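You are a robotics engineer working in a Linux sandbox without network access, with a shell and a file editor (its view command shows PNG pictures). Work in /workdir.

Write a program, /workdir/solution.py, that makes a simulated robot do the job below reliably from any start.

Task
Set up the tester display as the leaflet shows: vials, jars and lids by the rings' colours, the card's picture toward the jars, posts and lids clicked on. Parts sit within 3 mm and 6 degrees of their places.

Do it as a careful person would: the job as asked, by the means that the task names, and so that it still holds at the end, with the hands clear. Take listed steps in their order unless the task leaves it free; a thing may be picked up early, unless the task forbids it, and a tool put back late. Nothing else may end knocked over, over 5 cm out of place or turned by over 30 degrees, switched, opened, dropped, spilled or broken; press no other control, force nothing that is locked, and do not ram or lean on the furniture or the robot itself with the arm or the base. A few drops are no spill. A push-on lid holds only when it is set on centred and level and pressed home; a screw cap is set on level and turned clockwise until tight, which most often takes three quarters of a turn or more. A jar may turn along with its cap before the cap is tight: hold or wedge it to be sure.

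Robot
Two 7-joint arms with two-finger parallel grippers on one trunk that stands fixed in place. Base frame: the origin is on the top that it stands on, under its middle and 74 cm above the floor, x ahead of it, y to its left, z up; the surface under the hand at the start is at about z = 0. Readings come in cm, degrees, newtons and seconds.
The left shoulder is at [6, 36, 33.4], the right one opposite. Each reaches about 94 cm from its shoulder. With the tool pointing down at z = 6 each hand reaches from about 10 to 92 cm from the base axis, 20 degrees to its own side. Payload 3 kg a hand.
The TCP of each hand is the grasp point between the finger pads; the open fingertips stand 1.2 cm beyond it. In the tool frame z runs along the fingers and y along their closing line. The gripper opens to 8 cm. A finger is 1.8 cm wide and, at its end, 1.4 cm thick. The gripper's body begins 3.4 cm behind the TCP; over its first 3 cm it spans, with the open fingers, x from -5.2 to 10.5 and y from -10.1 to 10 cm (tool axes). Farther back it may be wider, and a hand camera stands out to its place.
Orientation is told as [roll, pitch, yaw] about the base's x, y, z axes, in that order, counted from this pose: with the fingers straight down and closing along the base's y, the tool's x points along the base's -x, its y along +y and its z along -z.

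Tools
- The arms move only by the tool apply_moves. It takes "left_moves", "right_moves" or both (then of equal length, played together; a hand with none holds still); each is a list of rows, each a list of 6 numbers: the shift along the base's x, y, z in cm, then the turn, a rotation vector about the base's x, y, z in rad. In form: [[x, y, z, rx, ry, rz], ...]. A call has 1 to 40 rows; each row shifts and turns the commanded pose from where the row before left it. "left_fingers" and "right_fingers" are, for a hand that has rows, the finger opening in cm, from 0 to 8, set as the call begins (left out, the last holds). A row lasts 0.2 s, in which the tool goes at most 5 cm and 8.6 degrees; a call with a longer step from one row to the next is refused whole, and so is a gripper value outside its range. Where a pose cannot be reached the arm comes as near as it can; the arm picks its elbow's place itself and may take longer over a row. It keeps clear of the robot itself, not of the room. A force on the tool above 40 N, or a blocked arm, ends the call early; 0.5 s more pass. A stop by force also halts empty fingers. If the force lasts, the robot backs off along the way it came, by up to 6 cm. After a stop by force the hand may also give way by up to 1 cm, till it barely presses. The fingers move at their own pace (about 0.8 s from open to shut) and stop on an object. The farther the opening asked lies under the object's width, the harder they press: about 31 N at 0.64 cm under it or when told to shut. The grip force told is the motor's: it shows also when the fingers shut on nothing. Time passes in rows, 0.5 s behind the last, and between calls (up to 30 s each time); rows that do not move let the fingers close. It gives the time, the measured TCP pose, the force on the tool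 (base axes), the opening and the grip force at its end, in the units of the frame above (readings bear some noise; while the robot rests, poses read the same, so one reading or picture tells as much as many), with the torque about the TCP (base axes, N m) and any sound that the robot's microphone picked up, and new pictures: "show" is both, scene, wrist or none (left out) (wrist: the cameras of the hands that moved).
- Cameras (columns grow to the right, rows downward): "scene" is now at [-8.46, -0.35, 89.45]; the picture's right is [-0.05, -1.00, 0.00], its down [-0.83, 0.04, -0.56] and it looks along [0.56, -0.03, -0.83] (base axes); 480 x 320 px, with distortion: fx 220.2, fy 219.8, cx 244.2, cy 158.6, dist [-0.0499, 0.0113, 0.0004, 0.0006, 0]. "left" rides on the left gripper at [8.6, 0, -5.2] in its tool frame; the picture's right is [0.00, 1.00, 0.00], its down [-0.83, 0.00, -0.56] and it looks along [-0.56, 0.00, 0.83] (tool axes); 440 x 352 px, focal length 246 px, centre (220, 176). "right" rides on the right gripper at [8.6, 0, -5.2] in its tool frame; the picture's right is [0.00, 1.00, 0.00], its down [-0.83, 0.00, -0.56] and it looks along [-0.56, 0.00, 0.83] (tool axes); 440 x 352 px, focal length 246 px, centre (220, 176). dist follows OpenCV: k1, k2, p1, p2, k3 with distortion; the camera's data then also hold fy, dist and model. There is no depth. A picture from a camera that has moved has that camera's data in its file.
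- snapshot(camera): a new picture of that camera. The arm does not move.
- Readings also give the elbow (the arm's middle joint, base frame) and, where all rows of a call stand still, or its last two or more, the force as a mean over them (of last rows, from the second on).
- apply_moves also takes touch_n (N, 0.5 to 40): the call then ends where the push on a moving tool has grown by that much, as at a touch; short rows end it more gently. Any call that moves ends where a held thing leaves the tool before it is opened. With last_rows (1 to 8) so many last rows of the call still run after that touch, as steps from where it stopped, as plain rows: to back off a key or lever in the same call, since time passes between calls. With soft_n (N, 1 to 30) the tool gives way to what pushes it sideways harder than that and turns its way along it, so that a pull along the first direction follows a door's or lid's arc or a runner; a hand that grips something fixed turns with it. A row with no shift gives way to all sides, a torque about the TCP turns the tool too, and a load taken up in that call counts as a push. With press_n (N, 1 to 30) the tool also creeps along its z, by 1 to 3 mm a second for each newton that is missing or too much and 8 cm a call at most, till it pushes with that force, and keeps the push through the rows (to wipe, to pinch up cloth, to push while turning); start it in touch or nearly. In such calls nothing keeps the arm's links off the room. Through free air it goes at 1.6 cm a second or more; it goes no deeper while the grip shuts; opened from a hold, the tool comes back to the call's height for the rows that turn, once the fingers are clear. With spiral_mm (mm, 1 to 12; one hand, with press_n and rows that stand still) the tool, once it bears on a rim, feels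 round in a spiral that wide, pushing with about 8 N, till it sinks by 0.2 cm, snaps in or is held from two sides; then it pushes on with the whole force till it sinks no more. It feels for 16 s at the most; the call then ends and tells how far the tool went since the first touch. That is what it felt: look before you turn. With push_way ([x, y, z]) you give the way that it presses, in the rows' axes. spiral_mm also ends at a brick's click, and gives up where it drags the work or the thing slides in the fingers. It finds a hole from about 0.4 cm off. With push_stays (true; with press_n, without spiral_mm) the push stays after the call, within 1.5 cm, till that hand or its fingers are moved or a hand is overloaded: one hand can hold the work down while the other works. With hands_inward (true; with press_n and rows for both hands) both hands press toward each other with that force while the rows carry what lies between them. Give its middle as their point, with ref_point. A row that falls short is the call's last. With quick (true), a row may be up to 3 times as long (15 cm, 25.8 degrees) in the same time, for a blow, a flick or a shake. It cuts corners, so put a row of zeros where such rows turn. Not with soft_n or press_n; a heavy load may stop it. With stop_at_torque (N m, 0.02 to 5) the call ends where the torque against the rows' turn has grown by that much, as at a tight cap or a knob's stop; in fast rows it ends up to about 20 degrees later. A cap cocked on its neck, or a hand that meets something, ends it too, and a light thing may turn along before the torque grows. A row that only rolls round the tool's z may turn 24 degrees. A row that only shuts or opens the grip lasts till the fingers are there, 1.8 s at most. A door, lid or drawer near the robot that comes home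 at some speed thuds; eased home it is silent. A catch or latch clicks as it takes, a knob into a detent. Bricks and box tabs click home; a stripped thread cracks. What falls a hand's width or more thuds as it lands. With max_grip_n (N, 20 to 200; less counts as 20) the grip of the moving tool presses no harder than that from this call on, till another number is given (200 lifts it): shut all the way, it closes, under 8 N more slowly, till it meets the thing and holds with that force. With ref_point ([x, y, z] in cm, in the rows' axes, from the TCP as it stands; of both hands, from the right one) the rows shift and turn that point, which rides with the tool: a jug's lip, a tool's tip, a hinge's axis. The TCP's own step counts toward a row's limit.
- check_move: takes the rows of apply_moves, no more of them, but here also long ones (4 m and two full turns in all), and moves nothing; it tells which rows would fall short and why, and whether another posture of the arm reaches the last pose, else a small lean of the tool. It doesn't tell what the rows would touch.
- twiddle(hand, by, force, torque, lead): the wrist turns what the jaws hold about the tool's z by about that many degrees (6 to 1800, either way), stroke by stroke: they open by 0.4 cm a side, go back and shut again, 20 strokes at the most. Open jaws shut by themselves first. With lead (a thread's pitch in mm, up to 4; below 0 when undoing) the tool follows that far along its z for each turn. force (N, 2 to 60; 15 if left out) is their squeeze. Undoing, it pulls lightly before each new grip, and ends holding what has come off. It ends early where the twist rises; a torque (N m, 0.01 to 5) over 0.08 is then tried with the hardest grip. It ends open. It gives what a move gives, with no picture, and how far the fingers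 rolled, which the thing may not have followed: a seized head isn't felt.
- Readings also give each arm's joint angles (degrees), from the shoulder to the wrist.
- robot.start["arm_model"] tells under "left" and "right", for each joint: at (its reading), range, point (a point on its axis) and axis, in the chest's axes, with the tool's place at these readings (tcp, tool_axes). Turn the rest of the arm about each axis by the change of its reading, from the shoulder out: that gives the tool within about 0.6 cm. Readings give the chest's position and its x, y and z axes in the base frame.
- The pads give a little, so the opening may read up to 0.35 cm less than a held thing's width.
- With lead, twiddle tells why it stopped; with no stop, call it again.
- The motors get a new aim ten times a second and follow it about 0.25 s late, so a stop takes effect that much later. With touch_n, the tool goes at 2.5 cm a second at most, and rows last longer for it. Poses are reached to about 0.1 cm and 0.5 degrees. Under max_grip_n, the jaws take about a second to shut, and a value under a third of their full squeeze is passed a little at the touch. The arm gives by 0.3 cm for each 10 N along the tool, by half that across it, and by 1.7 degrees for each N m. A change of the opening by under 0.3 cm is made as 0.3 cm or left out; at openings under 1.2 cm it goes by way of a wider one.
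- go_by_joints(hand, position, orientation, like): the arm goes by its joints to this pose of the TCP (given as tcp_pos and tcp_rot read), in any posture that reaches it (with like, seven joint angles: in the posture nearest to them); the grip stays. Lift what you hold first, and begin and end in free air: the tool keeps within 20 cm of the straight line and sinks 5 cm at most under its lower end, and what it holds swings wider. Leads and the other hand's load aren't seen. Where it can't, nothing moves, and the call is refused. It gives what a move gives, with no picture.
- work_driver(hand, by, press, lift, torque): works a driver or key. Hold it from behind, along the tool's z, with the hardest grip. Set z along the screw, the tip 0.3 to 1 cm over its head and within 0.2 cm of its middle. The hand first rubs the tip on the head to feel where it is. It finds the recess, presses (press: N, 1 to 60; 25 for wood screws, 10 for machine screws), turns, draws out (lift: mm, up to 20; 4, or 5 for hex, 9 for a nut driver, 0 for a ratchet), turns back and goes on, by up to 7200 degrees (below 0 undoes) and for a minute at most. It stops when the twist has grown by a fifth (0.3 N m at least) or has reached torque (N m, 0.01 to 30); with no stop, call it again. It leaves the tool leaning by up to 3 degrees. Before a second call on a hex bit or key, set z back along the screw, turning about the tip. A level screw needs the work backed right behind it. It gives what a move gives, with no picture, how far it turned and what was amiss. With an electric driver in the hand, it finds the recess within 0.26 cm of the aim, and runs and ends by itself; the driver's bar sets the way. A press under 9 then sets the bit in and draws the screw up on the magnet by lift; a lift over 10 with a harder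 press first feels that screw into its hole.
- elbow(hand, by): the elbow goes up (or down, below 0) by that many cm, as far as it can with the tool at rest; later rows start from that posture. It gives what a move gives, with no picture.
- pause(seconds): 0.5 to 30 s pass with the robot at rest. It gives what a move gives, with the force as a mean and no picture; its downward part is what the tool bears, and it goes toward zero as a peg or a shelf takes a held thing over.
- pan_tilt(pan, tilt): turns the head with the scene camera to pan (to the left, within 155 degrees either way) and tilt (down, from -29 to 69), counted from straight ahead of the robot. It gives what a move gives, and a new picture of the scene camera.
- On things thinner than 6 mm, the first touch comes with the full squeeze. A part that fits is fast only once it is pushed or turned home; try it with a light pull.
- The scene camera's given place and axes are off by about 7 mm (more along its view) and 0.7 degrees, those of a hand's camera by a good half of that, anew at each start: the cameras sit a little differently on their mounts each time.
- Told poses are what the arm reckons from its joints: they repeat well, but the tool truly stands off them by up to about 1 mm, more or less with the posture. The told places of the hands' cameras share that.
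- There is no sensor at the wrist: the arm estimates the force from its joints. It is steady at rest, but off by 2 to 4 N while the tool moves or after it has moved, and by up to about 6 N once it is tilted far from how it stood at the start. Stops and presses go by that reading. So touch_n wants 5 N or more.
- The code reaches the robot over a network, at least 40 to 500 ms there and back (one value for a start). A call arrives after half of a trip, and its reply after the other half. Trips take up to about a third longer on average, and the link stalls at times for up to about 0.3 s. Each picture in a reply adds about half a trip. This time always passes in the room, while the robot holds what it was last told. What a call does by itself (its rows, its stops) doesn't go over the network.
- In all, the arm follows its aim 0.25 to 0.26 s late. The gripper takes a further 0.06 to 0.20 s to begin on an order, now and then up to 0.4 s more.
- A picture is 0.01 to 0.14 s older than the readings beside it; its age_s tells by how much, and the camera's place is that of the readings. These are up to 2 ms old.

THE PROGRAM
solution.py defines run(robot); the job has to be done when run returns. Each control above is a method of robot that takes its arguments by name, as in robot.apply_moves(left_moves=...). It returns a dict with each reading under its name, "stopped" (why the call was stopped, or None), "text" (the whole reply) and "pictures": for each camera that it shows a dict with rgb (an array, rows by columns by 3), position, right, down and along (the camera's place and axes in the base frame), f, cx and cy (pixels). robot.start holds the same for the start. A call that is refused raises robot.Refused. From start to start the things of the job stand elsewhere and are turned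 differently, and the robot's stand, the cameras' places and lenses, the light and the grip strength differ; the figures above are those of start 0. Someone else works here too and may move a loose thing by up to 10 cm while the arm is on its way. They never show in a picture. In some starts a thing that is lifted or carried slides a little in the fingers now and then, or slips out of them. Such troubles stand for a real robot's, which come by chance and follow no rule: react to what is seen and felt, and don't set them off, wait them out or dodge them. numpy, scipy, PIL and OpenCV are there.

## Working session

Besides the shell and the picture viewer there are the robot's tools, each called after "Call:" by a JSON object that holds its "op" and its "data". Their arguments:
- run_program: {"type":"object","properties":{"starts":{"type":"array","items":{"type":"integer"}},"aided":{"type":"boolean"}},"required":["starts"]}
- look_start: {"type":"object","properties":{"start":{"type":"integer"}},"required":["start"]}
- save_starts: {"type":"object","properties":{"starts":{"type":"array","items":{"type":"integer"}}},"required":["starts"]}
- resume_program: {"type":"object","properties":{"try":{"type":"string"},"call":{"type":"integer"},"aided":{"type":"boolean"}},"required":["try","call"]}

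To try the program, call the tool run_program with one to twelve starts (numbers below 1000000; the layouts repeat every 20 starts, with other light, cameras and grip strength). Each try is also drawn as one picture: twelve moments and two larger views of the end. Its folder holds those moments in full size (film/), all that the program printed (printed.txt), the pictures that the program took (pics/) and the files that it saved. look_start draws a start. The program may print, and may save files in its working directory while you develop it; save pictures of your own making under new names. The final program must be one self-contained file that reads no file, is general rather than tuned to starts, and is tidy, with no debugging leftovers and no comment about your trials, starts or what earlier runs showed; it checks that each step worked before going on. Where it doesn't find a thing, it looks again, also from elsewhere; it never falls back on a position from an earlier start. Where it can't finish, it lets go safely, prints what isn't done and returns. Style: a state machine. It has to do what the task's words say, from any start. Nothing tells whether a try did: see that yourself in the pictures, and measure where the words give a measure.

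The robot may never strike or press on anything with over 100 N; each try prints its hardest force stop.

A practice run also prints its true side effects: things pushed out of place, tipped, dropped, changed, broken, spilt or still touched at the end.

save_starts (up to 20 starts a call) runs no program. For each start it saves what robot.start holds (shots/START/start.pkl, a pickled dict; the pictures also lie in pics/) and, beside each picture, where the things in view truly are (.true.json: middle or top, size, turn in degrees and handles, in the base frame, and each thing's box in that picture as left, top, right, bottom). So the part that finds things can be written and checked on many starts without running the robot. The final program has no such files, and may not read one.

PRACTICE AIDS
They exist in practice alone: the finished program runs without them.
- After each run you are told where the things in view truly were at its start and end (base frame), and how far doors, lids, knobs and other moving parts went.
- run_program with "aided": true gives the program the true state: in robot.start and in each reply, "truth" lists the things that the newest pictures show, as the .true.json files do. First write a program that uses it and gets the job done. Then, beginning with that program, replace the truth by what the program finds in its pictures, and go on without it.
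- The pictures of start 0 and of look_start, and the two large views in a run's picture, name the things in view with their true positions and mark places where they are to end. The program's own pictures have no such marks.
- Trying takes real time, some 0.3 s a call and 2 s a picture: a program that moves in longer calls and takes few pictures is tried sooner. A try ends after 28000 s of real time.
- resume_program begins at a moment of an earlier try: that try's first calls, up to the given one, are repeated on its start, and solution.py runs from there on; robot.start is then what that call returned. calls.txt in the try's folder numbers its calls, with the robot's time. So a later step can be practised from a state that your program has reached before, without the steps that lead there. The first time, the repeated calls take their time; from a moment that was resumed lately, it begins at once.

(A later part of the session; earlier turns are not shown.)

```bash
cd /workdir/dev; cat p7_job.py
```

```text
# -------------------------------------------------------------------------------------- job

MOST_TRIES = 10                     # troubles with one part before it is given up
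HOVERS = (2.5, 0.9)                 # a held part is measured this far above its seat's rim


class Job:
    """The state machine: each state is a method that returns the next one."""

    def __init__(self, robot):
        self.robot = robot
        self.arms = [Arm(robot, name) for name in ("left", "right")]
        self.arm = self.world = self.part = self.plan = None
        self.goal = None            # the tool's pose with the part in its seat
        self.stopover = None        # where the part is set down first, if it cannot go straight to its seat
        self.origin = None          # the poses of the tool and the part when that was taken
        self.setbacks = self.fumbles = 0        # troubles in all, and since the part was taken
        self.ready = self.inspected = False

    def run(self):
        state = self.survey_table
        while state:
            try:
                state = state()
            except (Trouble, self.robot.Refused) as trouble:
                print(f"{state.__name__} ({self.part or 'table'}): {trouble}")
                self.setbacks += 1
                state = self.recover if self.setbacks < 60 else self.finish if state != self.finish else None

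    # Helpers

    def use(self, arm):
        for other in self.arms:
            if other is not arm:
                other.park()
        self.arm = arm

    def scene_view(self):
        self.use(None)
        picture = self.robot.snapshot(camera="scene")["pictures"]["scene"]
        rgb = np.asarray(picture["rgb"])
        return View(picture, white_balance(rgb[len(rgb) // 3:, rgb.shape[1] // 4:-rgb.shape[1] // 4]))

    def go_to_look(self, point, distance, lean, headings, arms=None):
        """Brings a hand's camera to where it sees a point; tells whether any can get there."""
        choice = plan_look(self.world, arms or self.arms, point, distance, lean, headings)
        if choice:
            self.use(choice[0])
            self.arm.fly(choice[1])
            self.arm.glide(choice[1], fingers=8)
        return bool(choice)

    def go_to_look_down(self, point, wanted):
        """As `go_to_look`, from high up and with a heading near the wanted one."""
        return self.go_to_look(point, 38, -18, [(abs(wrap(heading - wanted)) / 180, heading) for heading in range(-180, 180, 30)])

    def holds_part(self):
        return self.arm.gap > 0.5 * self.plan.grip.width

    def check_hold(self):
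        if not self.holds_part():
            raise Trouble("it has slipped out of the fingers")

    def plan_for(self, part, arms):
        end = part.seat_pose() if self.stopover is None else self.stopover
        return plan_transfer(self.world, arms, part, part.resting_pose(), end)

    def track_part(self, view):
        """Brings the part's pose up to date, and those of the loose parts around it."""
        self.world.update(view, but=self.part)
        if not self.part.score or not self.world.follow(view, self.part, careful=True):
            self.part.score = 0.0
            raise Trouble("it is not where it was")

    def locate_base(self, view, base):
        """Measures the plinth afresh in a view, then what stands between it and a seat; tells whether any shows."""
        world = self.world
        if base is world.plinth:
            match = world.match(view, base)
            if match.in_view > 0.15 and match.quality < LIKELY:
                match = world.find(view, base, base.middle, 12.0)
            below = False
        else:
            below = self.locate_base(view, base.base)
            match = world.match(view, base, SEATED if below else STANDING)
        seen = match.in_view > 0.15 and match.quality > LIKELY and np.trace(match.covariance[:2, :2]) < 0.4 ** 2
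        if seen:
            world.carry_along(base, match.pose)
        return seen or below

    def locate_held(self, view):
        """Measures how the part sits in the fingers, in which it may have slid or swung."""
        arm, part = self.arm, self.part
        if part.kind == "card":
            return
        shape, others = SHADED_POST if part.kind == "post" else part.shape, self.world.bodies(part)
        doubt = covariance_of((0.3, 0.1, 0.4, 0.6, 4, 0.6), arm.pose[:3, :3])
        match = fit(view, shape, part.pose, doubt, others)
        if match.quality < 0.75:
            starts = [shifted(arm.pose @ pose_of((x, 0, 0), turn("y", swing)) @ inverse(self.plan.grip.pose), -drop * UP)
                      for x in (0, -0.4, 0.4) for drop in (0, 0.4, 0.9, 1.5, 2.1, 2.7) for swing in (0, -10, 10)]
            moved = max((fit(view, shape, pose, doubt, others, (8, 5, 3, 2, 1.5)) for pose in starts), key=lambda match: match.score)
            match = moved if moved.quality > max(0.68, match.quality + 0.2) else match
        if match.quality > SURE:
            match.pose = shape.nearest_alike(match.pose, part.pose)
            part.observe(match)
            arm.hold = inverse(arm.pose) @ part.pose

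    def has_gone_in(self):
        sink = SINKS[self.part.kind]
        return self.part.pose[2, 3] - self.part.seat_pose()[2, 3] < max(0.6 * sink, sink - 0.45)

    def cross_over(self, goal):
        """Takes the hand and its load up and over to above a pose."""
        arm = self.arm
        height = plan_route(arm, goal, self.world.bodies(arm.held))
        for pose in (raised(arm.aim, height), raised(goal, height)):
            if arm.miss(pose) > 0.3:
                arm.glide(pose, step=3.0)
                self.check_hold()

    def let_go(self):
        """Opens the fingers and draws them off the part."""
        arm, part = self.arm, self.arm.held
        arm.set_fingers(plan_opening(arm, self.plan.grip.width, self.world.bodies(part)))
        arm.held = None
        arm.rise(apply(part.pose, part.shape.skin)[:, 2].max() + 7.0, step=2.0)

    def set_down(self, tool, rest):
        """Sets the held part down on the table or a board, where it comes to the pose `rest`."""
        self.part.tries += 1
        above = shifted(tool, (MOST_SLIDE + 1) * UP)
        self.cross_over(above)
        self.arm.lower(above)
        if not self.arm.touch_down(shifted(tool, -1.0 * UP)):
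            raise Trouble("there is nothing under it to stand on")
        self.let_go()
        self.part.believe(rest, LOOSE)
        return self.choose_part

    def look_at_seat(self, view, part):
        """Measures a part that should be in its seat; None if the view does not show it there."""
        match = self.world.match(view, part, covariance_of((0.3, 0.3, 0.2, 2, 2, 3)))
        if part.kind == "card" and shows_picture(view, match.pose) is False:
            match = fit(view, part.shape, match.pose @ upright(0, 0, 0, 180), SEATED, self.world.bodies(part))
        return match if match.quality > LIKELY and match.in_view > 0.35 else None

    # Getting ready

    def survey_table(self):
        """Finds the plinth and what is in the way, with the head's camera."""
        plinth, leaflet = plinth_shape(COLOURS).core, leaflet_shape()
        for pan, tilt in ((None, None), (0, 56), (20, 52), (-20, 52), (0, 66)):
            if pan is not None:
                self.robot.pan_tilt(pan=pan, tilt=tilt)
            scene = self.scene_view()
            found, stand = best_match(scene, plinth, (45, 0), 45), best_match(scene, leaflet, (25, 0), 45)
            if min(found.score, stand.score) > 0.72:
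                break
        if found.score < SURE:
            raise Trouble("the plinth is not in sight")
        fixtures = [(SHOULDER, upright(*arm.shoulder[:2], 0)) for arm in self.arms] + [(NECK, np.eye(4))]
        fixtures += clutter_in(scene, found.pose[:2, 3])
        if stand.score > SURE:
            fixtures.append((leaflet, stand.pose))
        self.world = World(fixtures)
        self.world.plinth.pose, self.world.plinth.score = found.pose, found.score
        return self.calibrate_cameras

    def calibrate_cameras(self):
        """Each hand looks at the plinth from several sides: that gives its camera's true place and the rings' colours."""
        world, plinth = self.world, self.world.plinth
        for arm in self.arms:
            pictures = []
            for heading, distance, lean in ((0, 34, -12), (110, 26, 0), (-125, 28, -25), (-40, 20, 8)):
                headings = [(abs(off) / 40, heading + off) for off in range(-60, 61, 20)]
                if self.go_to_look(plinth.middle, distance, lean, headings, [arm]):
                    pictures.append((arm.picture(), arm.pose))
            if len(pictures) < 3:
                continue
            arm.gains = white_balance(np.hstack([picture["rgb"] for picture, _ in pictures]))
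            views = [arm.view(picture) for picture, _ in pictures]
            for view, (_, pose) in zip(views, pictures):
                view.blockers = [(fingers_shape(8), pose)]
            matches = [best_match(view, plinth.shape.core, plinth.middle, 12.0) for view in views]
            seen = [(view, plinth.shape.core.nearest_alike(match.pose, plinth.pose))
                    for view, match in zip(views, matches) if match.score > LIKELY]
            if len(seen) < 2:
                raise Trouble(f"the {arm.name} camera does not see the plinth")
            views, poses = zip(*seen)
            if not world.parts:
                flip, colours = read_rings(views, poses)
                poses = [pose @ upright(0, 0, 0, flip) for pose in poses]
                plinth.shape = plinth_shape(colours)
                world.list_parts(colours)
            matches = [fit(view, plinth.shape, pose, covariance_of((1, 1, 1, 1.5, 1.5, 3))) for view, pose in zip(views, poses)]
            arm.mount, plinth.pose = calibrate(views, matches)
        if not world.parts:
            raise Trouble("no hand gets a look at the plinth")
        self.ready = True
        return self.find_parts

    def find_parts(self):
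        """Looks for the missing parts: where they were last seen, then all over the work area."""
        world = self.world

        def spots():
            yield from [part.middle * [1, 1, 0] for part in world.parts if not part.score and part.pose is not None]
            yield from world.places_to_search(self.scene_view())

        for count, spot in enumerate(spots()):
            if self.go_to_look_down(spot, 50 * (count + self.setbacks)):
                view = self.arm.view()
                world.update(view)
                world.scan(view, spot, 27.0)
            enough = CERTAIN if count < 4 and not self.part else SURE
            if all(part.placed or part.score > enough for part in world.parts if part.tries < MOST_TRIES):
                break
        for part in world.parts:
            part.tries += 0 if part.score else MOST_TRIES // 2
        world.footing += [part.middle[:2] for part in world.parts if part.score > CERTAIN]
        return self.choose_part

    # One part

    def choose_part(self):
        """The next part in the leaflet's order; of equals one that has fallen, else the easiest."""
        self.stopover, due = None, [part for part in self.world.parts if not part.placed]
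        if not due:
            return self.inspect_display
        due = [part for part in due if part.kind == due[0].kind and part.tries < MOST_TRIES]
        if not due:
            return self.finish
        for part in due:
            self.part = part
            if not part.score:
                return self.find_parts
            if part.is_seated(part.pose) and (part.clicked or part.kind not in CLICKS):
                return self.verify
        plans = [(self.plan_for(part, self.arms), part) for part in due]
        costs = [plan.cost - 100 * (part.dropped or tilt_of(part.pose) > 45) if plan else 100 + part.tries for plan, part in plans]
        self.part = due[int(np.argmin(costs))]
        fallen_post = self.part.kind == "post" and tilt_of(self.part.pose) > 45
        return self.size_up if self.part.kind in ("riser", "card") or fallen_post else self.approach

    def size_up(self):
        """Looks at a long part from its side, which shows both its ends, the card's picture and the post's slot."""
        part, world = self.part, self.world
        length = part.pose[:3, 2 if tilt_of(part.pose) > 45 else 0]
        headings = [(abs(off) / 30 + 0.3 * (side == (90 if part.tries % 2 else -90)),
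                     np.degrees(np.arctan2(length[1], length[0])) + side + off) for side in (90, -90) for off in range(-45, 46, 15)]
        if not self.go_to_look(part.middle, 27, {"riser": -15, "card": 0, "post": 8}[part.kind], headings):
            raise Trouble("no hand gets a look at it")
        view = self.arm.view()
        world.update(view, but=part)
        if not world.discover(view, part, part.middle, 12.0):
            part.score = 0.0
            raise Trouble("it is not where it was")
        if part.kind == "card":
            facing = shows_picture(view, part.pose)
            if facing is None:
                raise Trouble("its faces are not in view")
            part.pose = part.pose @ upright(0, 0, 0, 0 if facing else 180)
        return self.approach

    def find_stopover(self):
        """Looks for a bare spot for a part that cannot go straight to its seat, or for a loose one in its way."""
        part, world = self.part, self.world
        middle = (part.middle + 10 * unit(world.plinth.middle - part.middle)) * [1, 1, 0]
        if not self.go_to_look_down(middle, 70 * self.setbacks):
            raise Trouble("no hand gets a look at it")
        view = self.arm.view()
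        self.track_part(view)
        if self.plan_for(part, self.arms):
            return self.approach
        beside = [other for other in world.parts if other.score and other.colour and not other.placed and other is not part
                  and np.linalg.norm(other.middle - part.middle) < part.shape.radius + 4.5]
        for thing in [part, *sorted(beside, key=lambda other: np.linalg.norm(other.middle - part.middle))]:
            spots = bare_spots(view, world.footing, middle, 24.0, np.hypot(*np.sort(thing.shape.half)[1:]))
            spots = [spot for spot in spots if thing is part or np.linalg.norm(spot - part.middle) > 12]
            self.stopover = plan_detour(world, self.arms, thing, spots)
            if self.stopover is not None:
                self.part = thing
                return self.approach
        raise Trouble("no grip is free and in reach")

    def approach(self):
        """Comes down over the part in two stages, looking at each, and follows it if it is being moved."""
        part, world = self.part, self.world
        for stage, above in enumerate((10.0, 2.2, 2.2, 2.2, 2.2)):
            plan = self.plan_for(part, [self.arm] if stage else self.arms)
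            if plan is None:
                if not stage and self.stopover is None and part.kind != "card":
                    return self.find_stopover
                raise Trouble("no grip is free and in reach")
            self.use(plan.arm)
            self.plan, arm, expected = plan, plan.arm, part.pose
            pose = raised(plan.pick, apply(part.pose, part.shape.skin)[:, 2].max() + above)
            if not stage:
                backed = shifted(pose, -8 * pose[:3, 2] * [1, 1, 0])        # a camera that leans far looks over the part
                if (pose @ CAMERA_IN_TOOL)[2, 2] > -0.55 and np.isfinite(stance_cost(arm, backed, hand_shapes(8), world.bodies())):
                    pose = backed
                arm.fly(pose)
                arm.glide(pose, fingers=8)
            else:
                if arm.miss(raised(pose, arm.pose[2, 3])) > 2.0:
                    height = plan_route(arm, pose, world.bodies())
                    arm.rise(height)
                    arm.glide(raised(pose, height))
                arm.glide(pose, step=1.5, fingers=plan.opening)
            self.track_part(arm.view())
            shift = part.shape.separation(expected, part.pose)
            if shift > 2.5 and part.kind in ("riser", "card"):
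                raise Trouble("it has been moved")
            if stage and shift < 0.4:
                return self.grasp
        raise Trouble("it does not stay in place")

    def grasp(self):
        """Goes down round the part, shuts the fingers, lifts it a little and checks that it is held."""
        arm, part, grip = self.arm, self.part, self.plan.grip
        rest = part.shape.nearest_alike(part.resting_pose(), self.plan.pick @ inverse(grip.pose))
        pick = rest @ grip.pose
        if arm.miss(raised(pick, arm.pose[2, 3])) > 0.25:
            arm.glide(raised(pick, arm.aim[2, 3]))
        if arm.touch_down(pick, newtons=9, step=0.5) and arm.pose[2, 3] > pick[2, 3] + 0.6:
            raise Trouble("the fingers met something on the way down")
        arm.set_fingers(0)
        if not self.holds_part() or abs(arm.gap - grip.width) > 0.45:
            raise Trouble(f"the fingers shut to {arm.gap:.2f} cm, which is not its width")
        if part.kind == "card" and not part.dropped:
            self.world.fixtures.append((holder_shape(), rest))
        # The pads centre the part and square it up; its place along them stays as it was seen.
        off = twist_between(inverse(grip.pose), inverse(arm.pose) @ rest)
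        arm.held, arm.hold = part, nudged(inverse(grip.pose), off * [1, 0, 1, 0, 1, 0])
        swing = 0.4 if tilt_of(rest) < 0.1 else 1.5
        part.believe(arm.pose @ arm.hold, covariance_of((0.1, 0.05, 0.15, 0.3, swing, 0.3), arm.pose[:3, :3]))
        self.origin, self.fumbles, part.clicked = (arm.pose, part.pose), 0, False
        arm.glide(shifted(arm.aim, 3.0 * UP), step=1.0)
        self.check_hold()
        return self.carry if self.stopover is None else self.set_aside

    def set_aside(self):
        """Sets the part down at its stopover, where it is easier to take."""
        place = plan_place(self.world, self.arm, self.part, self.stopover, self.arm.hold, self.plan.grip.width)[1]
        return self.put_back if place is None else self.set_down(place, self.stopover)

    def carry(self):
        """Takes the part to above its seat."""
        arm, part = self.arm, self.part
        place = plan_place(self.world, arm, part, part.seat_pose(), arm.hold, self.plan.grip.width)[1]
        if place is None:
            return self.put_back
        self.cross_over(shifted(place, (SINKS[part.kind] + HOVERS[0]) * UP))
        return self.align

    def align(self):
        """Comes down over the seat in stages; at each, one picture measures both the held part and its seat."""
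        arm, part, located, tried = self.arm, self.part, False, []
        for _ in range(7):
            view = arm.view()
            self.locate_held(view)
            located |= self.locate_base(view, part.base)
            if not located:
                tried.append(arm.pose)
                peek = plan_peek(self.world, arm, view, tried)
                if peek is None:
                    break
                self.cross_over(peek)
                continue
            self.goal = part.seat_pose() @ inverse(arm.hold)
            high, low = (shifted(self.goal, (SINKS[part.kind] + above) * UP) for above in HOVERS)
            if arm.miss(low) < 0.5:
                return self.insert
            hover = high if arm.pose[2, 3] > high[2, 3] + 4.0 else low
            if arm.miss(raised(hover, arm.pose[2, 3])) > 1.0:
                if np.isinf(stance_cost(arm, self.goal, hand_shapes(arm.gap), self.world.bodies(part))):
                    return self.carry
                self.cross_over(hover)
            arm.lower(hover)
            self.check_hold()
        raise Trouble("it cannot be brought over its seat" if located else "the display is not seen where it stood")

    def insert(self):
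        """Lowers the part until it touches, feels for the seat if it is on the rim, and checks the depth."""
        arm = self.arm
        near = shifted(self.goal, (SINKS[self.part.kind] + 0.45) * UP)
        arm.glide(near)
        lag = 0.7 * (near - arm.pose)[:3, 3] * [1, 1, 0]        # the joints stop a little short of their aim
        arm.glide(shifted(near, lag - 0.15 * UP))
        arm.heard_click = False
        arm.touch_down(shifted(self.goal, lag - 0.3 * UP))
        self.check_hold()
        if not self.has_gone_in():
            arm.press(10, 0.2, spiral_mm=3)
            arm.press(2, 0.6)
            self.check_hold()
        if not self.has_gone_in():
            raise Trouble("it stands on the rim of its seat")
        return self.press if self.part.kind in CLICKS else self.release

    def press(self):
        """Presses a post or lid home, harder each time, until it clicks."""
        arm = self.arm
        for newtons in (11, 17, 22, 27, 30):
            if not arm.heard_click:
                arm.press(newtons, 1.2)
        arm.press(2, 0.8)
        self.part.clicked = arm.heard_click
        if not self.part.clicked:
            raise Trouble("it does not click")
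        return self.release

    def release(self):
        self.let_go()
        return self.verify

    def verify(self):
        """Checks in a picture that the part sits where it should, if need be from the display's front."""
        part, front = self.part, yaw_of(self.world.plinth.pose) + 90
        part.placed, part.pose, seen = True, part.seat_pose(), None
        at_hand = part.kind != "card" and self.arm and np.linalg.norm(self.arm.pose[:3, 3] - part.middle) < 15
        for side in (None, 0, 40, -40)[not at_hand:]:
            if side is not None:
                headings = [(abs(off) / 30, front + side + off) for off in range(-45, 46, 15)]
                if not self.go_to_look(part.middle, 25, -10, headings):
                    continue
            view = self.arm.view()
            match = self.locate_base(view, part.base) and self.look_at_seat(view, part)
            if match and part.is_seated(match.pose):
                part.pose, part.dropped = part.base.pose @ part.seat, False
                print(f"{part}: set")
                return self.choose_part
            seen = match or seen
        part.placed, part.dropped, part.score = False, True, 0.0
        if seen:
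            part.observe(seen)
        raise Trouble("it does not sit in its place")

    # When something goes wrong, and the end

    def recover(self):
        """Clears the hand and begins the step anew, unless the part is still held."""
        if not self.ready:
            return self.survey_table if self.setbacks < 4 else self.finish
        arm, part = self.arm, self.part
        if part:
            part.tries += 1
            part.shunned += (arm.pose,) if arm else ()
        if arm and arm.held:
            arm.play(STILL)
            if self.holds_part():
                self.fumbles += 1
                return self.draw_back
            arm.held, part.dropped, part.score, part.shunned = None, True, 0.0, ()
        if arm and not arm.parked:
            arm.set_fingers(arm.gap + CLOSE_PLAY)
            arm.rise(FLYING_HEIGHT, step=2.0)
        return self.choose_part

    def draw_back(self):
        """Lifts the held part clear and looks again; after a second trouble it is set down, to be taken anew."""
        arm = self.arm
        if self.fumbles > 5:
            arm.touch_down(raised(arm.pose, 0.0))
            self.let_go()
            return self.choose_part
        arm.rise(PARTS_HEIGHT, step=1.0)
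        view = arm.view()
        self.locate_held(view)
        self.locate_base(view, self.part.base)
        return self.carry if self.fumbles < 2 and self.stopover is None else self.put_back

    def put_back(self):
        """Sets the held part down where it was taken from."""
        return self.set_down(*self.origin)

    def inspect_display(self):
        """Looks the display over from the front; a part on top that no view bears out is verified anew."""
        world, self.part = self.world, None
        if self.inspected:
            return self.finish
        self.inspected, bases = True, [part.base for part in world.parts if part.placed]
        doubtful = [part for part in world.parts if part.placed and part not in bases and part.kind != "post"]
        for side in (20, -20):
            headings = [(abs(off) / 30, yaw_of(world.plinth.pose) + 90 + side + off) for off in range(-45, 46, 15)]
            if doubtful and self.go_to_look(apply(world.plinth.pose, (0, 0, 6)), 30, 0, headings):
                view = self.arm.view()
                if self.locate_base(view, world.plinth):
                    matches = [self.look_at_seat(view, part) for part in doubtful]
                    doubtful = [part for part, match in zip(doubtful, matches) if not (match and part.is_seated(match.pose))]
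        for part in doubtful:
            part.placed = False
        return self.choose_part

    def finish(self):
        if self.arm and self.arm.held:
            self.put_back()
        self.use(None)
        undone = [str(part) for part in self.world.parts if not part.placed] if self.ready else ["everything"]
        print(f"Not done: {', '.join(undone)}" if undone else "The display is set up.")


def run(robot):
    Job(robot).run()
```

```bash
cd /workdir; sed -n 1,118p runs/030_start69/log.txt | cut -c1-200; sed -n 200,286p runs/030_start69/log.txt | grep -v apply | cut -c1-200
```

```text
[  0     0s r   0] == survey_table None 
[  1     1s r   1]     apply l 3  [54.61, 39.16, 33.99] [-0.1, 0.0, 0.1] F [0.8, -0.8, -1.2] g 8.0 J [-2, -11, -2, 129, 0, 61, -3] ez 66.0  
[  2     3s r   2]     go_by l 0  [41.96, 61.31, 41.99] [0.0, 0.0, 34.9] F [1.2, -1.1, -0.3] g 8.0 J [-34, -22, -1, 128, 0, 73, 0] ez 65.79  
[  3     4s r   3]     apply r 2  [56.77, -15.42, 34.01] [0.0, 0.0, 0.0] F [2.3, 0.8, -0.2] g 8.0 J [17, 0, 5, 118, 0, 63, 22] ez 65.1  
[  4     7s r   6]     go_by r 0  [42.13, -61.12, 42.01] [-0.3, 0.1, -35.1] F [1.0, -0.4, 0.5] g 8.0 J [-34, -22, -1, 128, 0, 74, 1] ez 65.8  
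[  5     7s r   7]     pic 1 scene
[  5     7s r  10] == calibrate_cameras None 
[  6    12s r  13]     go_by l 0  [49.57, 6.56, 33.95] [0.2, 11.9, 0.1] F [0.4, 1.1, -0.5] g 8.0 J [24, 2, 8, 113, 6, 75, 30] ez 64.7  
[  7    13s r  14]     apply l 2 {'left_fingers': 8.0} [49.53, 6.61, 26.33] [0.2, 11.9, 0.1] F [-0.1, 1.4, 0.0] g 8.0 J [24, 6, 8, 120, 6, 65, 29] ez 63.91  
[  8    13s r  15]     pic 2 left
[  9    15s r  16]     apply l 2  [49.55, 6.64, 34.04] [0.2, 11.8, 0.1] F [-0.5, 0.7, -1.2] g 8.0 J [24, 2, 8, 113, 6, 75, 30] ez 64.7  
[ 10    20s r  20]     go_by l 0  [56.2, 4.49, 34.0] [0.0, -0.2, 149.9] F [0.7, 0.8, -0.3] g 8.0 J [25, 8, 7, 108, -1, 65, -177] ez 63.71  
[ 11    22s r  21]     apply l 4 {'left_fingers': 8.0} [56.23, 4.46, 18.22] [0.0, -0.3, 150.0] F [-0.7, 0.9, 0.1] g 8.0 J [30, 19, 2, 117, -1, 44, -177] ez 60.7  
[ 12    22s r  22]     pic 3 left
[ 13    24s r  23]     apply l 4  [56.24, 4.52, 34.05] [0.0, 0.0, 149.9] F [1.4, 0.5, -0.6] g 8.0 J [29, 7, 3, 108, 0, 65, -178] ez 63.7  
[ 14    27s r  25]     go_by l 0  [50.59, 3.79, 34.0] [0.1, 25.0, -125.1] F [-1.0, 0.1, 0.5] g 8.0 J [38, 2, 5, 116, -27, 68, -70] ez 64.7  
[ 15    29s r  27]     apply l 4 {'left_fingers': 8.0} [50.59, 3.84, 20.39] [0.1, 25.0, -125.1] F [-0.9, -0.5, 1.4] g 8.0 J [42, 12, -1, 123, -32, 52, -62] ez 62.49  
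[ 16    29s r  27]     pic 4 left
[ 17    30s r  28]     apply l 4  [50.56, 3.9, 34.06] [0.1, 24.9, -125.2] F [0.0, -0.9, -0.7] g 8.0 J [42, 2, 1, 116, -27, 68, -70] ez 64.68  
[ 18    33s r  30]     go_by l 0  [50.23, 8.54, 33.98] [-0.2, -8.1, -39.8] F [0.3, -0.7, 0.1] g 8.0 J [34, -9, -3, 130, 1, 51, -9] ez 65.91  
[ 19    35s r  32]     apply l 6 {'left_fingers': 8.0} [50.28, 8.51, 12.64] [-0.1, -8.1, -39.9] F [0.3, -0.4, 0.7] g 8.0 J [33, 14, -1, 139, 4, 20, -12] ez 62.2  
[ 20    35s r  32]     pic 5 left
[ 20    35s r  34]   calib [ 0.24 -0.3  -0.46] [-1.09 -0.45  0.73] (51.32,7.96,0.01) y86.1 t0.1 [np.float64(0.98), np.float64(0.99), np.float64(0.99), np.float64(0.21)] [1.   1.02 1.03]
[ 20    35s r  34]      res [-0.12 -0.56  0.03  0.23  0.44  0.06]
[ 20    35s r  34]      res [ 0.1  -0.    0.08 -0.08 -0.07  0.08]
[ 20    35s r  34]      res [-0.36 -0.13  0.05  0.1  -0.28 -0.06]
[ 20    35s r  34]      res [-0.01  3.38 -0.13 -0.37 -1.09 -0.1 ]
[ 21    39s r  37]     apply l 6  [50.22, 8.55, 34.0] [-0.1, -8.0, -40.0] F [-0.1, -0.3, -0.4] g 8.0 J [32, -9, -1, 130, 2, 51, -9] ez 65.9  
[ 22    42s r  39]     go_by l 0  [42.03, 61.33, 41.97] [-0.3, 0.0, 34.9] F [0.2, -0.3, 0.2] g 8.0 J [-34, -22, -1, 128, 0, 73, 0] ez 65.81  
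[ 23    46s r  42]     go_by r 0  [48.45, 7.95, 34.04] [0.1, 12.0, -0.1] F [0.5, 0.8, -2.3] g 8.0 J [42, 16, 1, 95, 8, 78, 41] ez 61.49  
[ 24    47s r  43]     apply r 2 {'right_fingers': 8.0} [48.42, 7.87, 27.16] [0.1, 12.1, -0.1] F [0.5, -0.4, -0.2] g 8.0 J [42, 19, 2, 101, 8, 69, 40] ez 60.71  
[ 25    47s r  44]     pic 6 right
[ 26    49s r  45]     apply r 2  [48.38, 7.99, 33.98] [0.0, 12.1, -0.1] F [0.1, 0.1, 0.4] g 8.0 J [42, 16, 2, 95, 8, 78, 42] ez 61.5  
[ 27    52s r  48]     go_by r 0  [52.8, 3.94, 33.99] [0.1, 0.0, 110.0] F [0.2, 0.5, -1.6] g 8.0 J [39, 11, 2, 103, 0, 66, -69] ez 62.8  
[ 28    54s r  49]     apply r 4 {'right_fingers': 8.0} [52.83, 4.0, 19.0] [0.1, 0.0, 109.9] F [-1.1, -0.9, -1.2] g 8.0 J [38, 21, 2, 112, -1, 47, -69] ez 59.89  
[ 29    54s r  49]     pic 7 right
[ 30    56s r  51]     apply r 4  [52.8, 3.92, 34.05] [0.1, 0.0, 109.9] F [-0.9, 0.3, -0.8] g 8.0 J [37, 11, 4, 103, -1, 66, -69] ez 62.8  
[ 31    59s r  53]     go_by r 0  [48.52, 6.06, 34.0] [0.0, 24.9, -144.8] F [0.4, 1.3, -2.7] g 8.0 J [35, -2, 10, 128, -8, 30, -164] ez 65.19  
[ 32    60s r  54]     apply r 4 {'right_fingers': 8.0} [48.55, 6.04, 21.07] [0.0, 24.9, -145.0] F [-0.9, 0.9, -0.2] g 8.0 J [35, 12, 8, 132, -22, 12, -152] ez 62.71  
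[ 33    60s r  55]     pic 8 right
[ 34    62s r  56]     apply r 4  [48.59, 6.03, 33.95] [0.0, 24.8, -145.0] F [2.1, 2.3, -2.5] g 8.0 J [32, -2, 13, 128, -8, 30, -164] ez 65.19  
[ 35    69s r  61]     go_by r 0  [49.06, 9.88, 33.94] [-0.1, -8.0, -39.9] F [0.5, 0.3, -1.7] g 8.0 J [49, 14, 0, 100, -9, 67, 92] ez 62.12  
[ 36    71s r  63]     apply r 6 {'right_fingers': 8.0} [49.06, 9.89, 13.37] [-0.1, -8.0, -39.9] F [0.1, 0.6, 0.7] g 8.0 J [49, 29, -1, 110, -11, 42, 97] ez 57.2  
[ 37    71s r  63]     pic 9 right
[ 37    71s r  69]   calib [-0.39 -0.07 -0.66] [-0.21  0.1  -0.37] (51.51,8.36,-0.00) y86.6 t0.0 [np.float64(0.95), np.float64(0.99), np.float64(0.99), np.float64(0.97)] [1.   1.01 1.03]
[ 37    71s r  69]      res [-0.02  0.02  0.03  0.05  0.06 -0.  ]
[ 37    71s r  69]      res [-0.02  0.03  0.01  0.06  0.12 -0.01]
[ 37    71s r  69]      res [ 0.05  0.01  0.02 -0.1   0.01 -0.  ]
[ 37    71s r  69]      res [-0.02 -0.03  0.   -0.11  0.13  0.01]
[ 37    71s r  69] == find_parts None 
[ 38    75s r  72]     apply r 6  [49.05, 9.82, 33.99] [-0.1, -7.9, -39.9] F [1.1, 1.1, -0.9] g 8.0 J [48, 14, 1, 100, -9, 67, 92] ez 62.2  
[ 39    78s r  74]     go_by r 0  [42.02, -61.26, 42.04] [-0.1, -0.1, -35.2] F [0.0, 1.2, -0.6] g 8.0 J [-34, -22, -1, 128, 0, 73, 0] ez 65.81  
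[ 40    78s r  75]     pic 10 scene
[ 41    81s r  77]     go_by l 0  [46.47, 32.31, 33.96] [0.0, 18.0, 0.0] F [0.3, 2.1, -1.0] g 8.0 J [4, -14, 1, 130, 2, 82, 4] ez 66.09  
[ 42    82s r  77]     apply l 1 {'left_fingers': 8.0} [46.48, 32.35, 31.15] [-0.1, 18.1, 0.1] F [0.0, 0.9, -0.5] g 8.0 J [4, -12, 1, 133, 2, 77, 4] ez 65.99  
[ 43    82s r  78]     pic 11 left
[ 43    82s r  85]   find 11 post q1.00 v1.00 (52.51,45.67,0.19) y88.7 t0.5
[ 43    82s r  92]   find 11 post q1.00 v1.00 (41.39,45.82,0.25) y88.4 t0.6
[ 43    82s r  94]   find 11 riser q0.00 v0.00 
[ 43    82s r  95]   find 11 card q0.00 v0.00 
[ 43    82s r  97]   find 11 pink vial q0.00 v0.00 
[ 43    82s r  99]   find 11 teal vial q0.00 v0.00 
[ 43    82s r 102]   find 11 orange vial q0.00 v0.00 
[ 43    82s r 105]   find 11 purple vial q0.00 v0.00 
[ 43    82s r 105]   find 11 pink jar q0.93 v1.00 (63.99,25.81,0.45) y1.2 t10.7
[ 43    82s r 105]   find 11 teal jar q0.98 v1.00 (59.39,37.61,0.56) y-0.7 t1.6
[ 43    82s r 106]   find 11 orange jar q0.80 v1.00 (53.18,26.87,0.91) y-0.1 t4.3
[ 43    82s r 106]   find 11 purple jar q0.93 v1.00 (52.34,37.76,0.43) y-0.2 t0.6
[ 43    82s r 107]   find 11 pink lid q0.99 v1.00 (38.17,38.13,0.07) y-3.1 t3.4
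[ 43    82s r 107]   find 11 teal lid q1.00 v1.00 (38.09,30.69,0.06) y-4.2 t1.9
[ 43    82s r 107]   find 11 orange lid q0.98 v1.00 (45.51,35.85,-0.14) y0.4 t4.1
[ 43    82s r 108]   find 11 purple lid q0.99 v1.00 (45.11,27.88,0.09) y-0.7 t0.6
[ 43    82s r 110]   find 11 riser q0.00 v0.00 
[ 43    82s r 113]   find 11 card q0.00 v0.00 
[ 43    82s r 114]   find 11 pink vial q0.00 v0.00 
[ 43    82s r 116]   find 11 teal vial q0.00 v0.00 
[ 43    82s r 117]   find 11 orange vial q0.00 v0.00 
[ 43    82s r 119]   find 11 purple vial q0.00 v0.00 
[ 43    82s r 119]   find 11 orange jar q0.80 v1.00 (53.18,26.87,0.91) y-0.1 t4.3
[ 44    92s r 126]     apply l 1  [46.47, 32.36, 34.04] [-0.1, 17.9, 0.1] F [0.5, 1.1, -2.6] g 8.0 J [4, -14, 1, 130, 2, 82, 4] ez 66.09  
[ 45    94s r 127]     go_by l 0  [41.99, 61.25, 41.99] [-0.2, -0.1, 35.1] F [0.4, -1.0, 0.3] g 8.0 J [-34, -22, -1, 128, 0, 73, 0] ez 65.82  
[ 46    97s r 129]     go_by r 0  [51.02, -28.58, 33.98] [-0.2, 17.9, 59.9] F [0.2, -0.8, 0.7] g 8.0 J [13, -9, 1, 126, -13, 76, -41] ez 65.9  
[ 47    98s r 130]     apply r 1 {'right_fingers': 8.0} [50.97, -28.63, 31.25] [-0.2, 17.9, 59.9] F [-0.4, 0.6, -0.6] g 8.0 J [13, -7, 1, 128, -13, 72, -40] ez 65.81  
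[ 48    98s r 131]     pic 12 right
[ 48    98s r 132]   find 12 riser q0.94 v1.00 (44.81,-22.35,0.56) y107.9 t0.5
[ 48    98s r 133]   find 12 card q1.00 v1.00 (36.48,-22.31,0.60) y89.4 t0.1
[ 48    98s r 133]   find 12 pink vial q0.92 v1.00 (57.44,-19.12,0.28) y-0.2 t0.5
[ 48    98s r 135]   find 12 teal vial q0.89 v1.00 (59.11,-35.98,1.18) y94.1 t91.5
[ 48    98s r 135]   find 12 orange vial q0.99 v1.00 (62.33,-14.78,0.40) y-0.5 t0.8
[ 48    98s r 135]   find 12 purple vial q0.95 v1.00 (65.88,-26.31,-0.03) y-1.4 t1.8
[ 48    98s r 135]   find 12 orange jar q0.00 v0.00 
[ 48    98s r 135]   find 12 orange jar q0.00 v0.00 
[ 49   102s r 140]     apply r 1  [50.92, -28.65, 34.05] [-0.2, 17.8, 59.9] F [1.7, 0.5, -0.2] g 8.0 J [13, -9, 2, 126, -13, 76, -41] ez 65.9  
[ 50   105s r 142]     go_by r 0  [79.63, -29.24, 34.03] [0.2, -12.0, 60.0] F [-1.2, 1.4, -0.2] g 8.0 J [3, 32, 0, 74, 11, 68, -61] ez 55.89  
[ 51   106s r 143]     apply r 2 {'right_fingers': 8.0} [79.58, -29.25, 26.76] [0.1, -12.0, 60.0] F [1.1, 0.1, -0.6] g 8.0 J [2, 34, 1, 81, 11, 59, -62] ez 55.0  
[ 52   106s r 143]     pic 13 right
[ 52   106s r 144]   find 13 orange jar q0.00 v0.00 
[ 53   108s r 145]     apply r 2  [79.55, -29.24, 34.0] [0.2, -11.9, 60.0] F [-0.3, 2.3, 0.8] g 8.0 J [2, 32, 1, 74, 10, 68, -60] ez 56.01  
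[ 54   110s r 146]     go_by r 0  [41.88, -61.24, 41.96] [0.2, -0.1, -35.3] F [-0.7, 0.7, 0.8] g 8.0 J [-34, -22, -1, 129, 0, 73, 0] ez 65.8  
[ 55   115s r 150]     go_by l 0  [72.55, 20.35, 34.03] [0.1, 17.9, 179.9] F [-1.0, 1.2, 0.1] g 8.0 J [11, 15, 4, 103, -7, 45, -162] ez 61.89  
[ 56   116s r 151]     apply l 1 {'left_fingers': 8.0} [72.55, 20.36, 31.32] [0.2, 17.9, -180.0] F [-1.0, 0.2, 1.7] g 8.0 J [11, 16, 4, 105, -8, 41, -161] ez 61.5  
[ 57   116s r 151]     pic 14 left
[ 57   116s r 151] == choose_part None 
[ 57   116s r 151]   plan post (52.51,45.67,0.19) y88.7 t0.5 ('left', (6.0, 1.8, 0.0, 0.0, 0.0, 0.0, 0.0), -91, -93, np.float64(0.7)) 0.0s
[ 57   116s r 151]   plan post (41.39,45.82,0.25) y88.4 t0.6 ('left', (6.0, 1.8, 0.0, 0.0, 0.0, 0.0, 0.0), -92, -93, np.float64(1.02)) 0.0s
[ 57   116s r 151] == approach post 
[ 57   116s r 151]   plan post (52.51,45.67,0.19) y88.7 t0.5 ('left', (6.0, 1.8, 0.0, 0.0, 0.0, 0.0, 0.0), -91, -93, np.float64(0.7)) 0.0s
[ 58   117s r 152]     apply l 1  [72.57, 20.36, 34.05] [0.2, 17.9, 180.0] F [-1.3, 0.2, 0.1] g 8.0 J [10, 15, 4, 103, -7, 45, -162] ez 61.91  
[ 59   119s r 154]     go_by l 0  [52.47, 45.7, 34.03] [0.1, 0.1, -91.3] F [1.7, -0.4, 0.1] g 8.0 J [-11, -13, -1, 132, 0, 61, -103] ez 66.0  
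[ 60   121s r 155]     apply l 4 {'left_fingers': 8.0} [52.5, 45.65, 18.19] [0.1, 0.1, -91.4] F [0.0, 0.2, -0.1] g 8.0 J [-10, 2, -2, 142, 0, 36, -103] ez 64.79  
[ 61   121s r 155]     pic 15 left
[ 61   121s r 156]   match 15 post q0.99 v1.00 (52.47,45.35,0.51) y88.8 t0.4 d [-0.04 -0.32  0.31]
[ 61   121s r 156]   plan post (52.44,45.43,0.60) y88.7 t0.4 ('left', (6.0, 1.8, 0.0, 0.0, 0.0, 0.0, 0.0), -91, -93, np.float64(0.69)) 0.0s
[ 62   123s r 158]     apply l 5 {'left_fingers': 3.1} [52.42, 45.44, 10.75] [0.1, 0.1, -91.4] F [0.5, 0.5, 1.0] g 3.04 J [-10, 12, -1, 143, 0, 25, -103] ez 62.61  
[ 63   123s r 158]     pic 16 left
[ 63   123s r 158]   match 16 post q0.95 v1.00 (52.49,45.44,0.53) y88.9 t0.2 d [ 0.06  0.01 -0.06]
[ 63   123s r 158] == grasp post 
[ 64   126s r 160]     apply l 9 {'touch_n': 9} [52.46, 45.46, 6.57] [0.1, 0.1, -91.3] F [0.9, 0.9, 0.9] g 3.04 J [-10, 19, -1, 142, 1, 19, -103] ez 60.71  
[113   227s r 322] == release post h-0.05 off [-0.34  0.14]
[115   230s r 324] == verify post h-0.07 off [-0.37  0.15]
[116   230s r 325]     pic 28 left
[116   230s r 325]   match 28 plinth q0.95 v0.85 (51.77,8.07,0.02) y85.7 t0.4 d [ 0.11 -0.08 -0.01]
[116   230s r 326]   match 28 post q0.91 v1.00 (45.17,15.57,1.34) y-95.3 t0.4 d [-0.05 -0.02 -0.06]
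[116   230s r 326] == choose_part post 
[116   230s r 326]   plan riser (44.81,-22.35,0.56) y107.9 t0.5 ('right', (4.3, 2.94, 2.9, 90, 0.0, 0.0, 1.5), -162, 176, np.float64(2.27)) 0.1s
[116   230s r 326] == size_up riser 
[118   235s r 329]     go_by l 0  [41.96, 61.27, 42.04] [0.1, 0.1, 35.3] F [0.9, -0.2, 0.0] g 4.41 J [-34, -22, -1, 128, 0, 74, 0] ez 65.79  
[119   237s r 331]     go_by r 0  [44.93, -22.22, 33.93] [0.1, 15.1, 17.8] F [0.6, -1.0, -1.6] g 8.0 J [19, -14, 0, 131, 0, 78, 1] ez 66.09  
[121   239s r 333]     pic 29 right
[121   239s r 333]   find 29 riser q0.88 v1.00 (44.62,-22.50,0.63) y107.8 t0.7
[121   239s r 333] == approach riser 
[121   239s r 333]   plan riser (44.62,-22.50,0.63) y107.8 t0.7 ('right', (4.3, 2.94, 2.9, 90, 0.0, 0.0, 1.5), -162, 176, np.float64(2.28)) 0.1s
[123   246s r 339]     go_by r 0  [43.71, -19.68, 34.03] [0.2, 0.0, -162.3] F [-1.6, -0.4, -0.5] g 8.0 J [25, -24, -1, 142, -1, 62, -174] ez 65.59  
[125   248s r 341]     pic 30 right
[125   248s r 341]   match 30 riser q0.88 v1.00 (44.70,-22.48,0.67) y107.9 t0.6 d [0.08 0.02 0.03]
[125   248s r 342]   plan riser (44.67,-22.49,0.65) y107.9 t0.2 ('right', (4.3, 2.94, 2.9, 90, 0.0, 0.0, 1.5), -162, 176, np.float64(2.28)) 0.2s
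[127   250s r 344]     pic 31 right
[127   250s r 344]   match 31 riser q0.83 v0.78 (44.64,-22.49,0.68) y107.9 t0.2 d [-0.03 -0.    0.02]
[127   250s r 344] == grasp riser 
[130   255s r 349] == carry riser 
[132   260s r 354] == align riser 
[133   260s r 355]     pic 32 right
[133   260s r 355]   held riser q0.83 v0.71 meas [-0.01  0.03  0.   -0.03 -0.02 -0.21] sd [0.08 0.07 0.07 0.31 0.32 0.31] used [-0.01  0.01  0.   -0.01 -0.01 -0.1 ]
[133   260s r 355]   match 32 plinth q0.97 v0.73 (51.61,8.32,-0.02) y86.3 t0.2 d [-0.16  0.25 -0.05]
[135   265s r 362]     pic 33 right
[135   265s r 362]   held riser q0.79 v0.72 meas [-0.05 -0.04  0.01  0.14 -0.16 -0.11] sd [0.08 0.07 0.07 0.31 0.32 0.31] used [-0.02 -0.01  0.    0.04 -0.06 -0.04]
[135   265s r 364]   match 33 plinth q0.92 v0.53 (51.60,8.34,0.00) y86.3 t0.3 d [-0.    0.02  0.03]
[137   268s r 367]     pic 34 right
[137   268s r 371]   held riser q0.74 v0.72 meas [-0.01 -0.02  0.04  0.06  0.2  -0.19] sd [0.08 0.07 0.07 0.31 0.32 0.31] used [-0.   -0.    0.01  0.01  0.05 -0.05]
[137   268s r 371]   match 34 plinth q0.92 v0.47 (51.60,8.34,0.02) y86.3 t0.2 d [-0.    0.    0.02]
[137   268s r 371] == insert riser 
[140   276s r 381] == release riser h0.00 off [0.03 0.04]
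[142   279s r 385] == verify riser h0.00 off [0.03 0.03]
[143   279s r 386]     pic 35 right
[143   279s r 386]   match 35 plinth q0.97 v0.63 (51.62,8.36,-0.01) y86.3 t0.3 d [ 0.02  0.02 -0.03]
[143   279s r 386]   match 35 riser q0.89 v0.99 (50.24,8.50,1.44) y86.5 t0.2 d [0.02 0.05 0.05]
[143   279s r 386] == choose_part riser 
[143   279s r 387]   plan card (36.40,-22.38,0.63) y89.4 t0.1 ('left', (7.2, 0.4, 0.0, 180, 0.0, 0.0, 0.0), -91, -94, np.float64(1.9)) 0.1s
[143   279s r 387] == size_up card 
[145   286s r 391]     go_by r 0  [41.97, -61.18, 41.96] [0.0, 0.1, -35.0] F [0.6, 0.7, 1.6] g 5.59 J [-33, -22, -2, 128, -1, 74, 1] ez 65.82  
[146   290s r 394]     go_by l 0  [41.14, -22.43, 33.98] [0.0, 0.1, 179.3] F [1.0, 1.3, 0.2] g 4.41 J [58, 24, 1, 85, 0, 72, -121] ez 59.01  
[148   291s r 396]     pic 36 left
[148   291s r 396]   find 36 card q0.99 v1.00 (36.17,-22.91,0.57) y88.7 t0.1
[148   291s r 396] == approach card 
[148   291s r 396]   plan card (36.17,-22.91,0.57) y88.7 t0.1 ('left', (7.2, 0.4, 0.0, 180, 0.0, 0.0, 0.0), -91, -94, np.float64(2.54)) 0.0s
[150   296s r 400]     go_by l 0  [36.22, -22.87, 34.04] [-0.2, -0.1, -91.4] F [1.0, 0.2, -0.5] g 8.0 J [62, 20, 0, 90, 0, 70, -29] ez 60.28  
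[152   297s r 401]     pic 37 left
[152   297s r 401]   match 37 card q0.93 v0.94 (36.54,-22.91,0.57) y89.0 t0.3 d [ 0.36 -0.01  0.  ]
[152   297s r 401]   plan card (36.17,-22.91,0.57) y88.7 t0.1 ('left', (7.2, 0.4, 0.0, 180, 0.0, 0.0, 0.0), -91, -94, np.float64(2.54)) 0.0s
[154   300s r 403]     pic 38 left
[154   300s r 404]   match 38 card q0.04 v0.94 (36.02,-22.92,0.57) y88.8 t0.0 d [-0.15 -0.02  0.  ]
[154   300s r 404]   find 38 card q1.00 v0.92 (36.61,-22.56,0.61) y88.8 t0.2
[154   300s r 404]   plan card (36.61,-22.56,0.61) y88.8 t0.2 ('left', (7.2, 0.4, 0.0, 180, 0.0, 0.0, 0.0), -91, -94, np.float64(1.52)) 0.0s
[156   301s r 406]     pic 39 left
[156   301s r 406]   match 39 card q0.99 v0.94 (36.59,-22.55,0.60) y88.9 t0.1 d [-0.03  0.02 -0.01]
[156   301s r 406] == grasp card 
```

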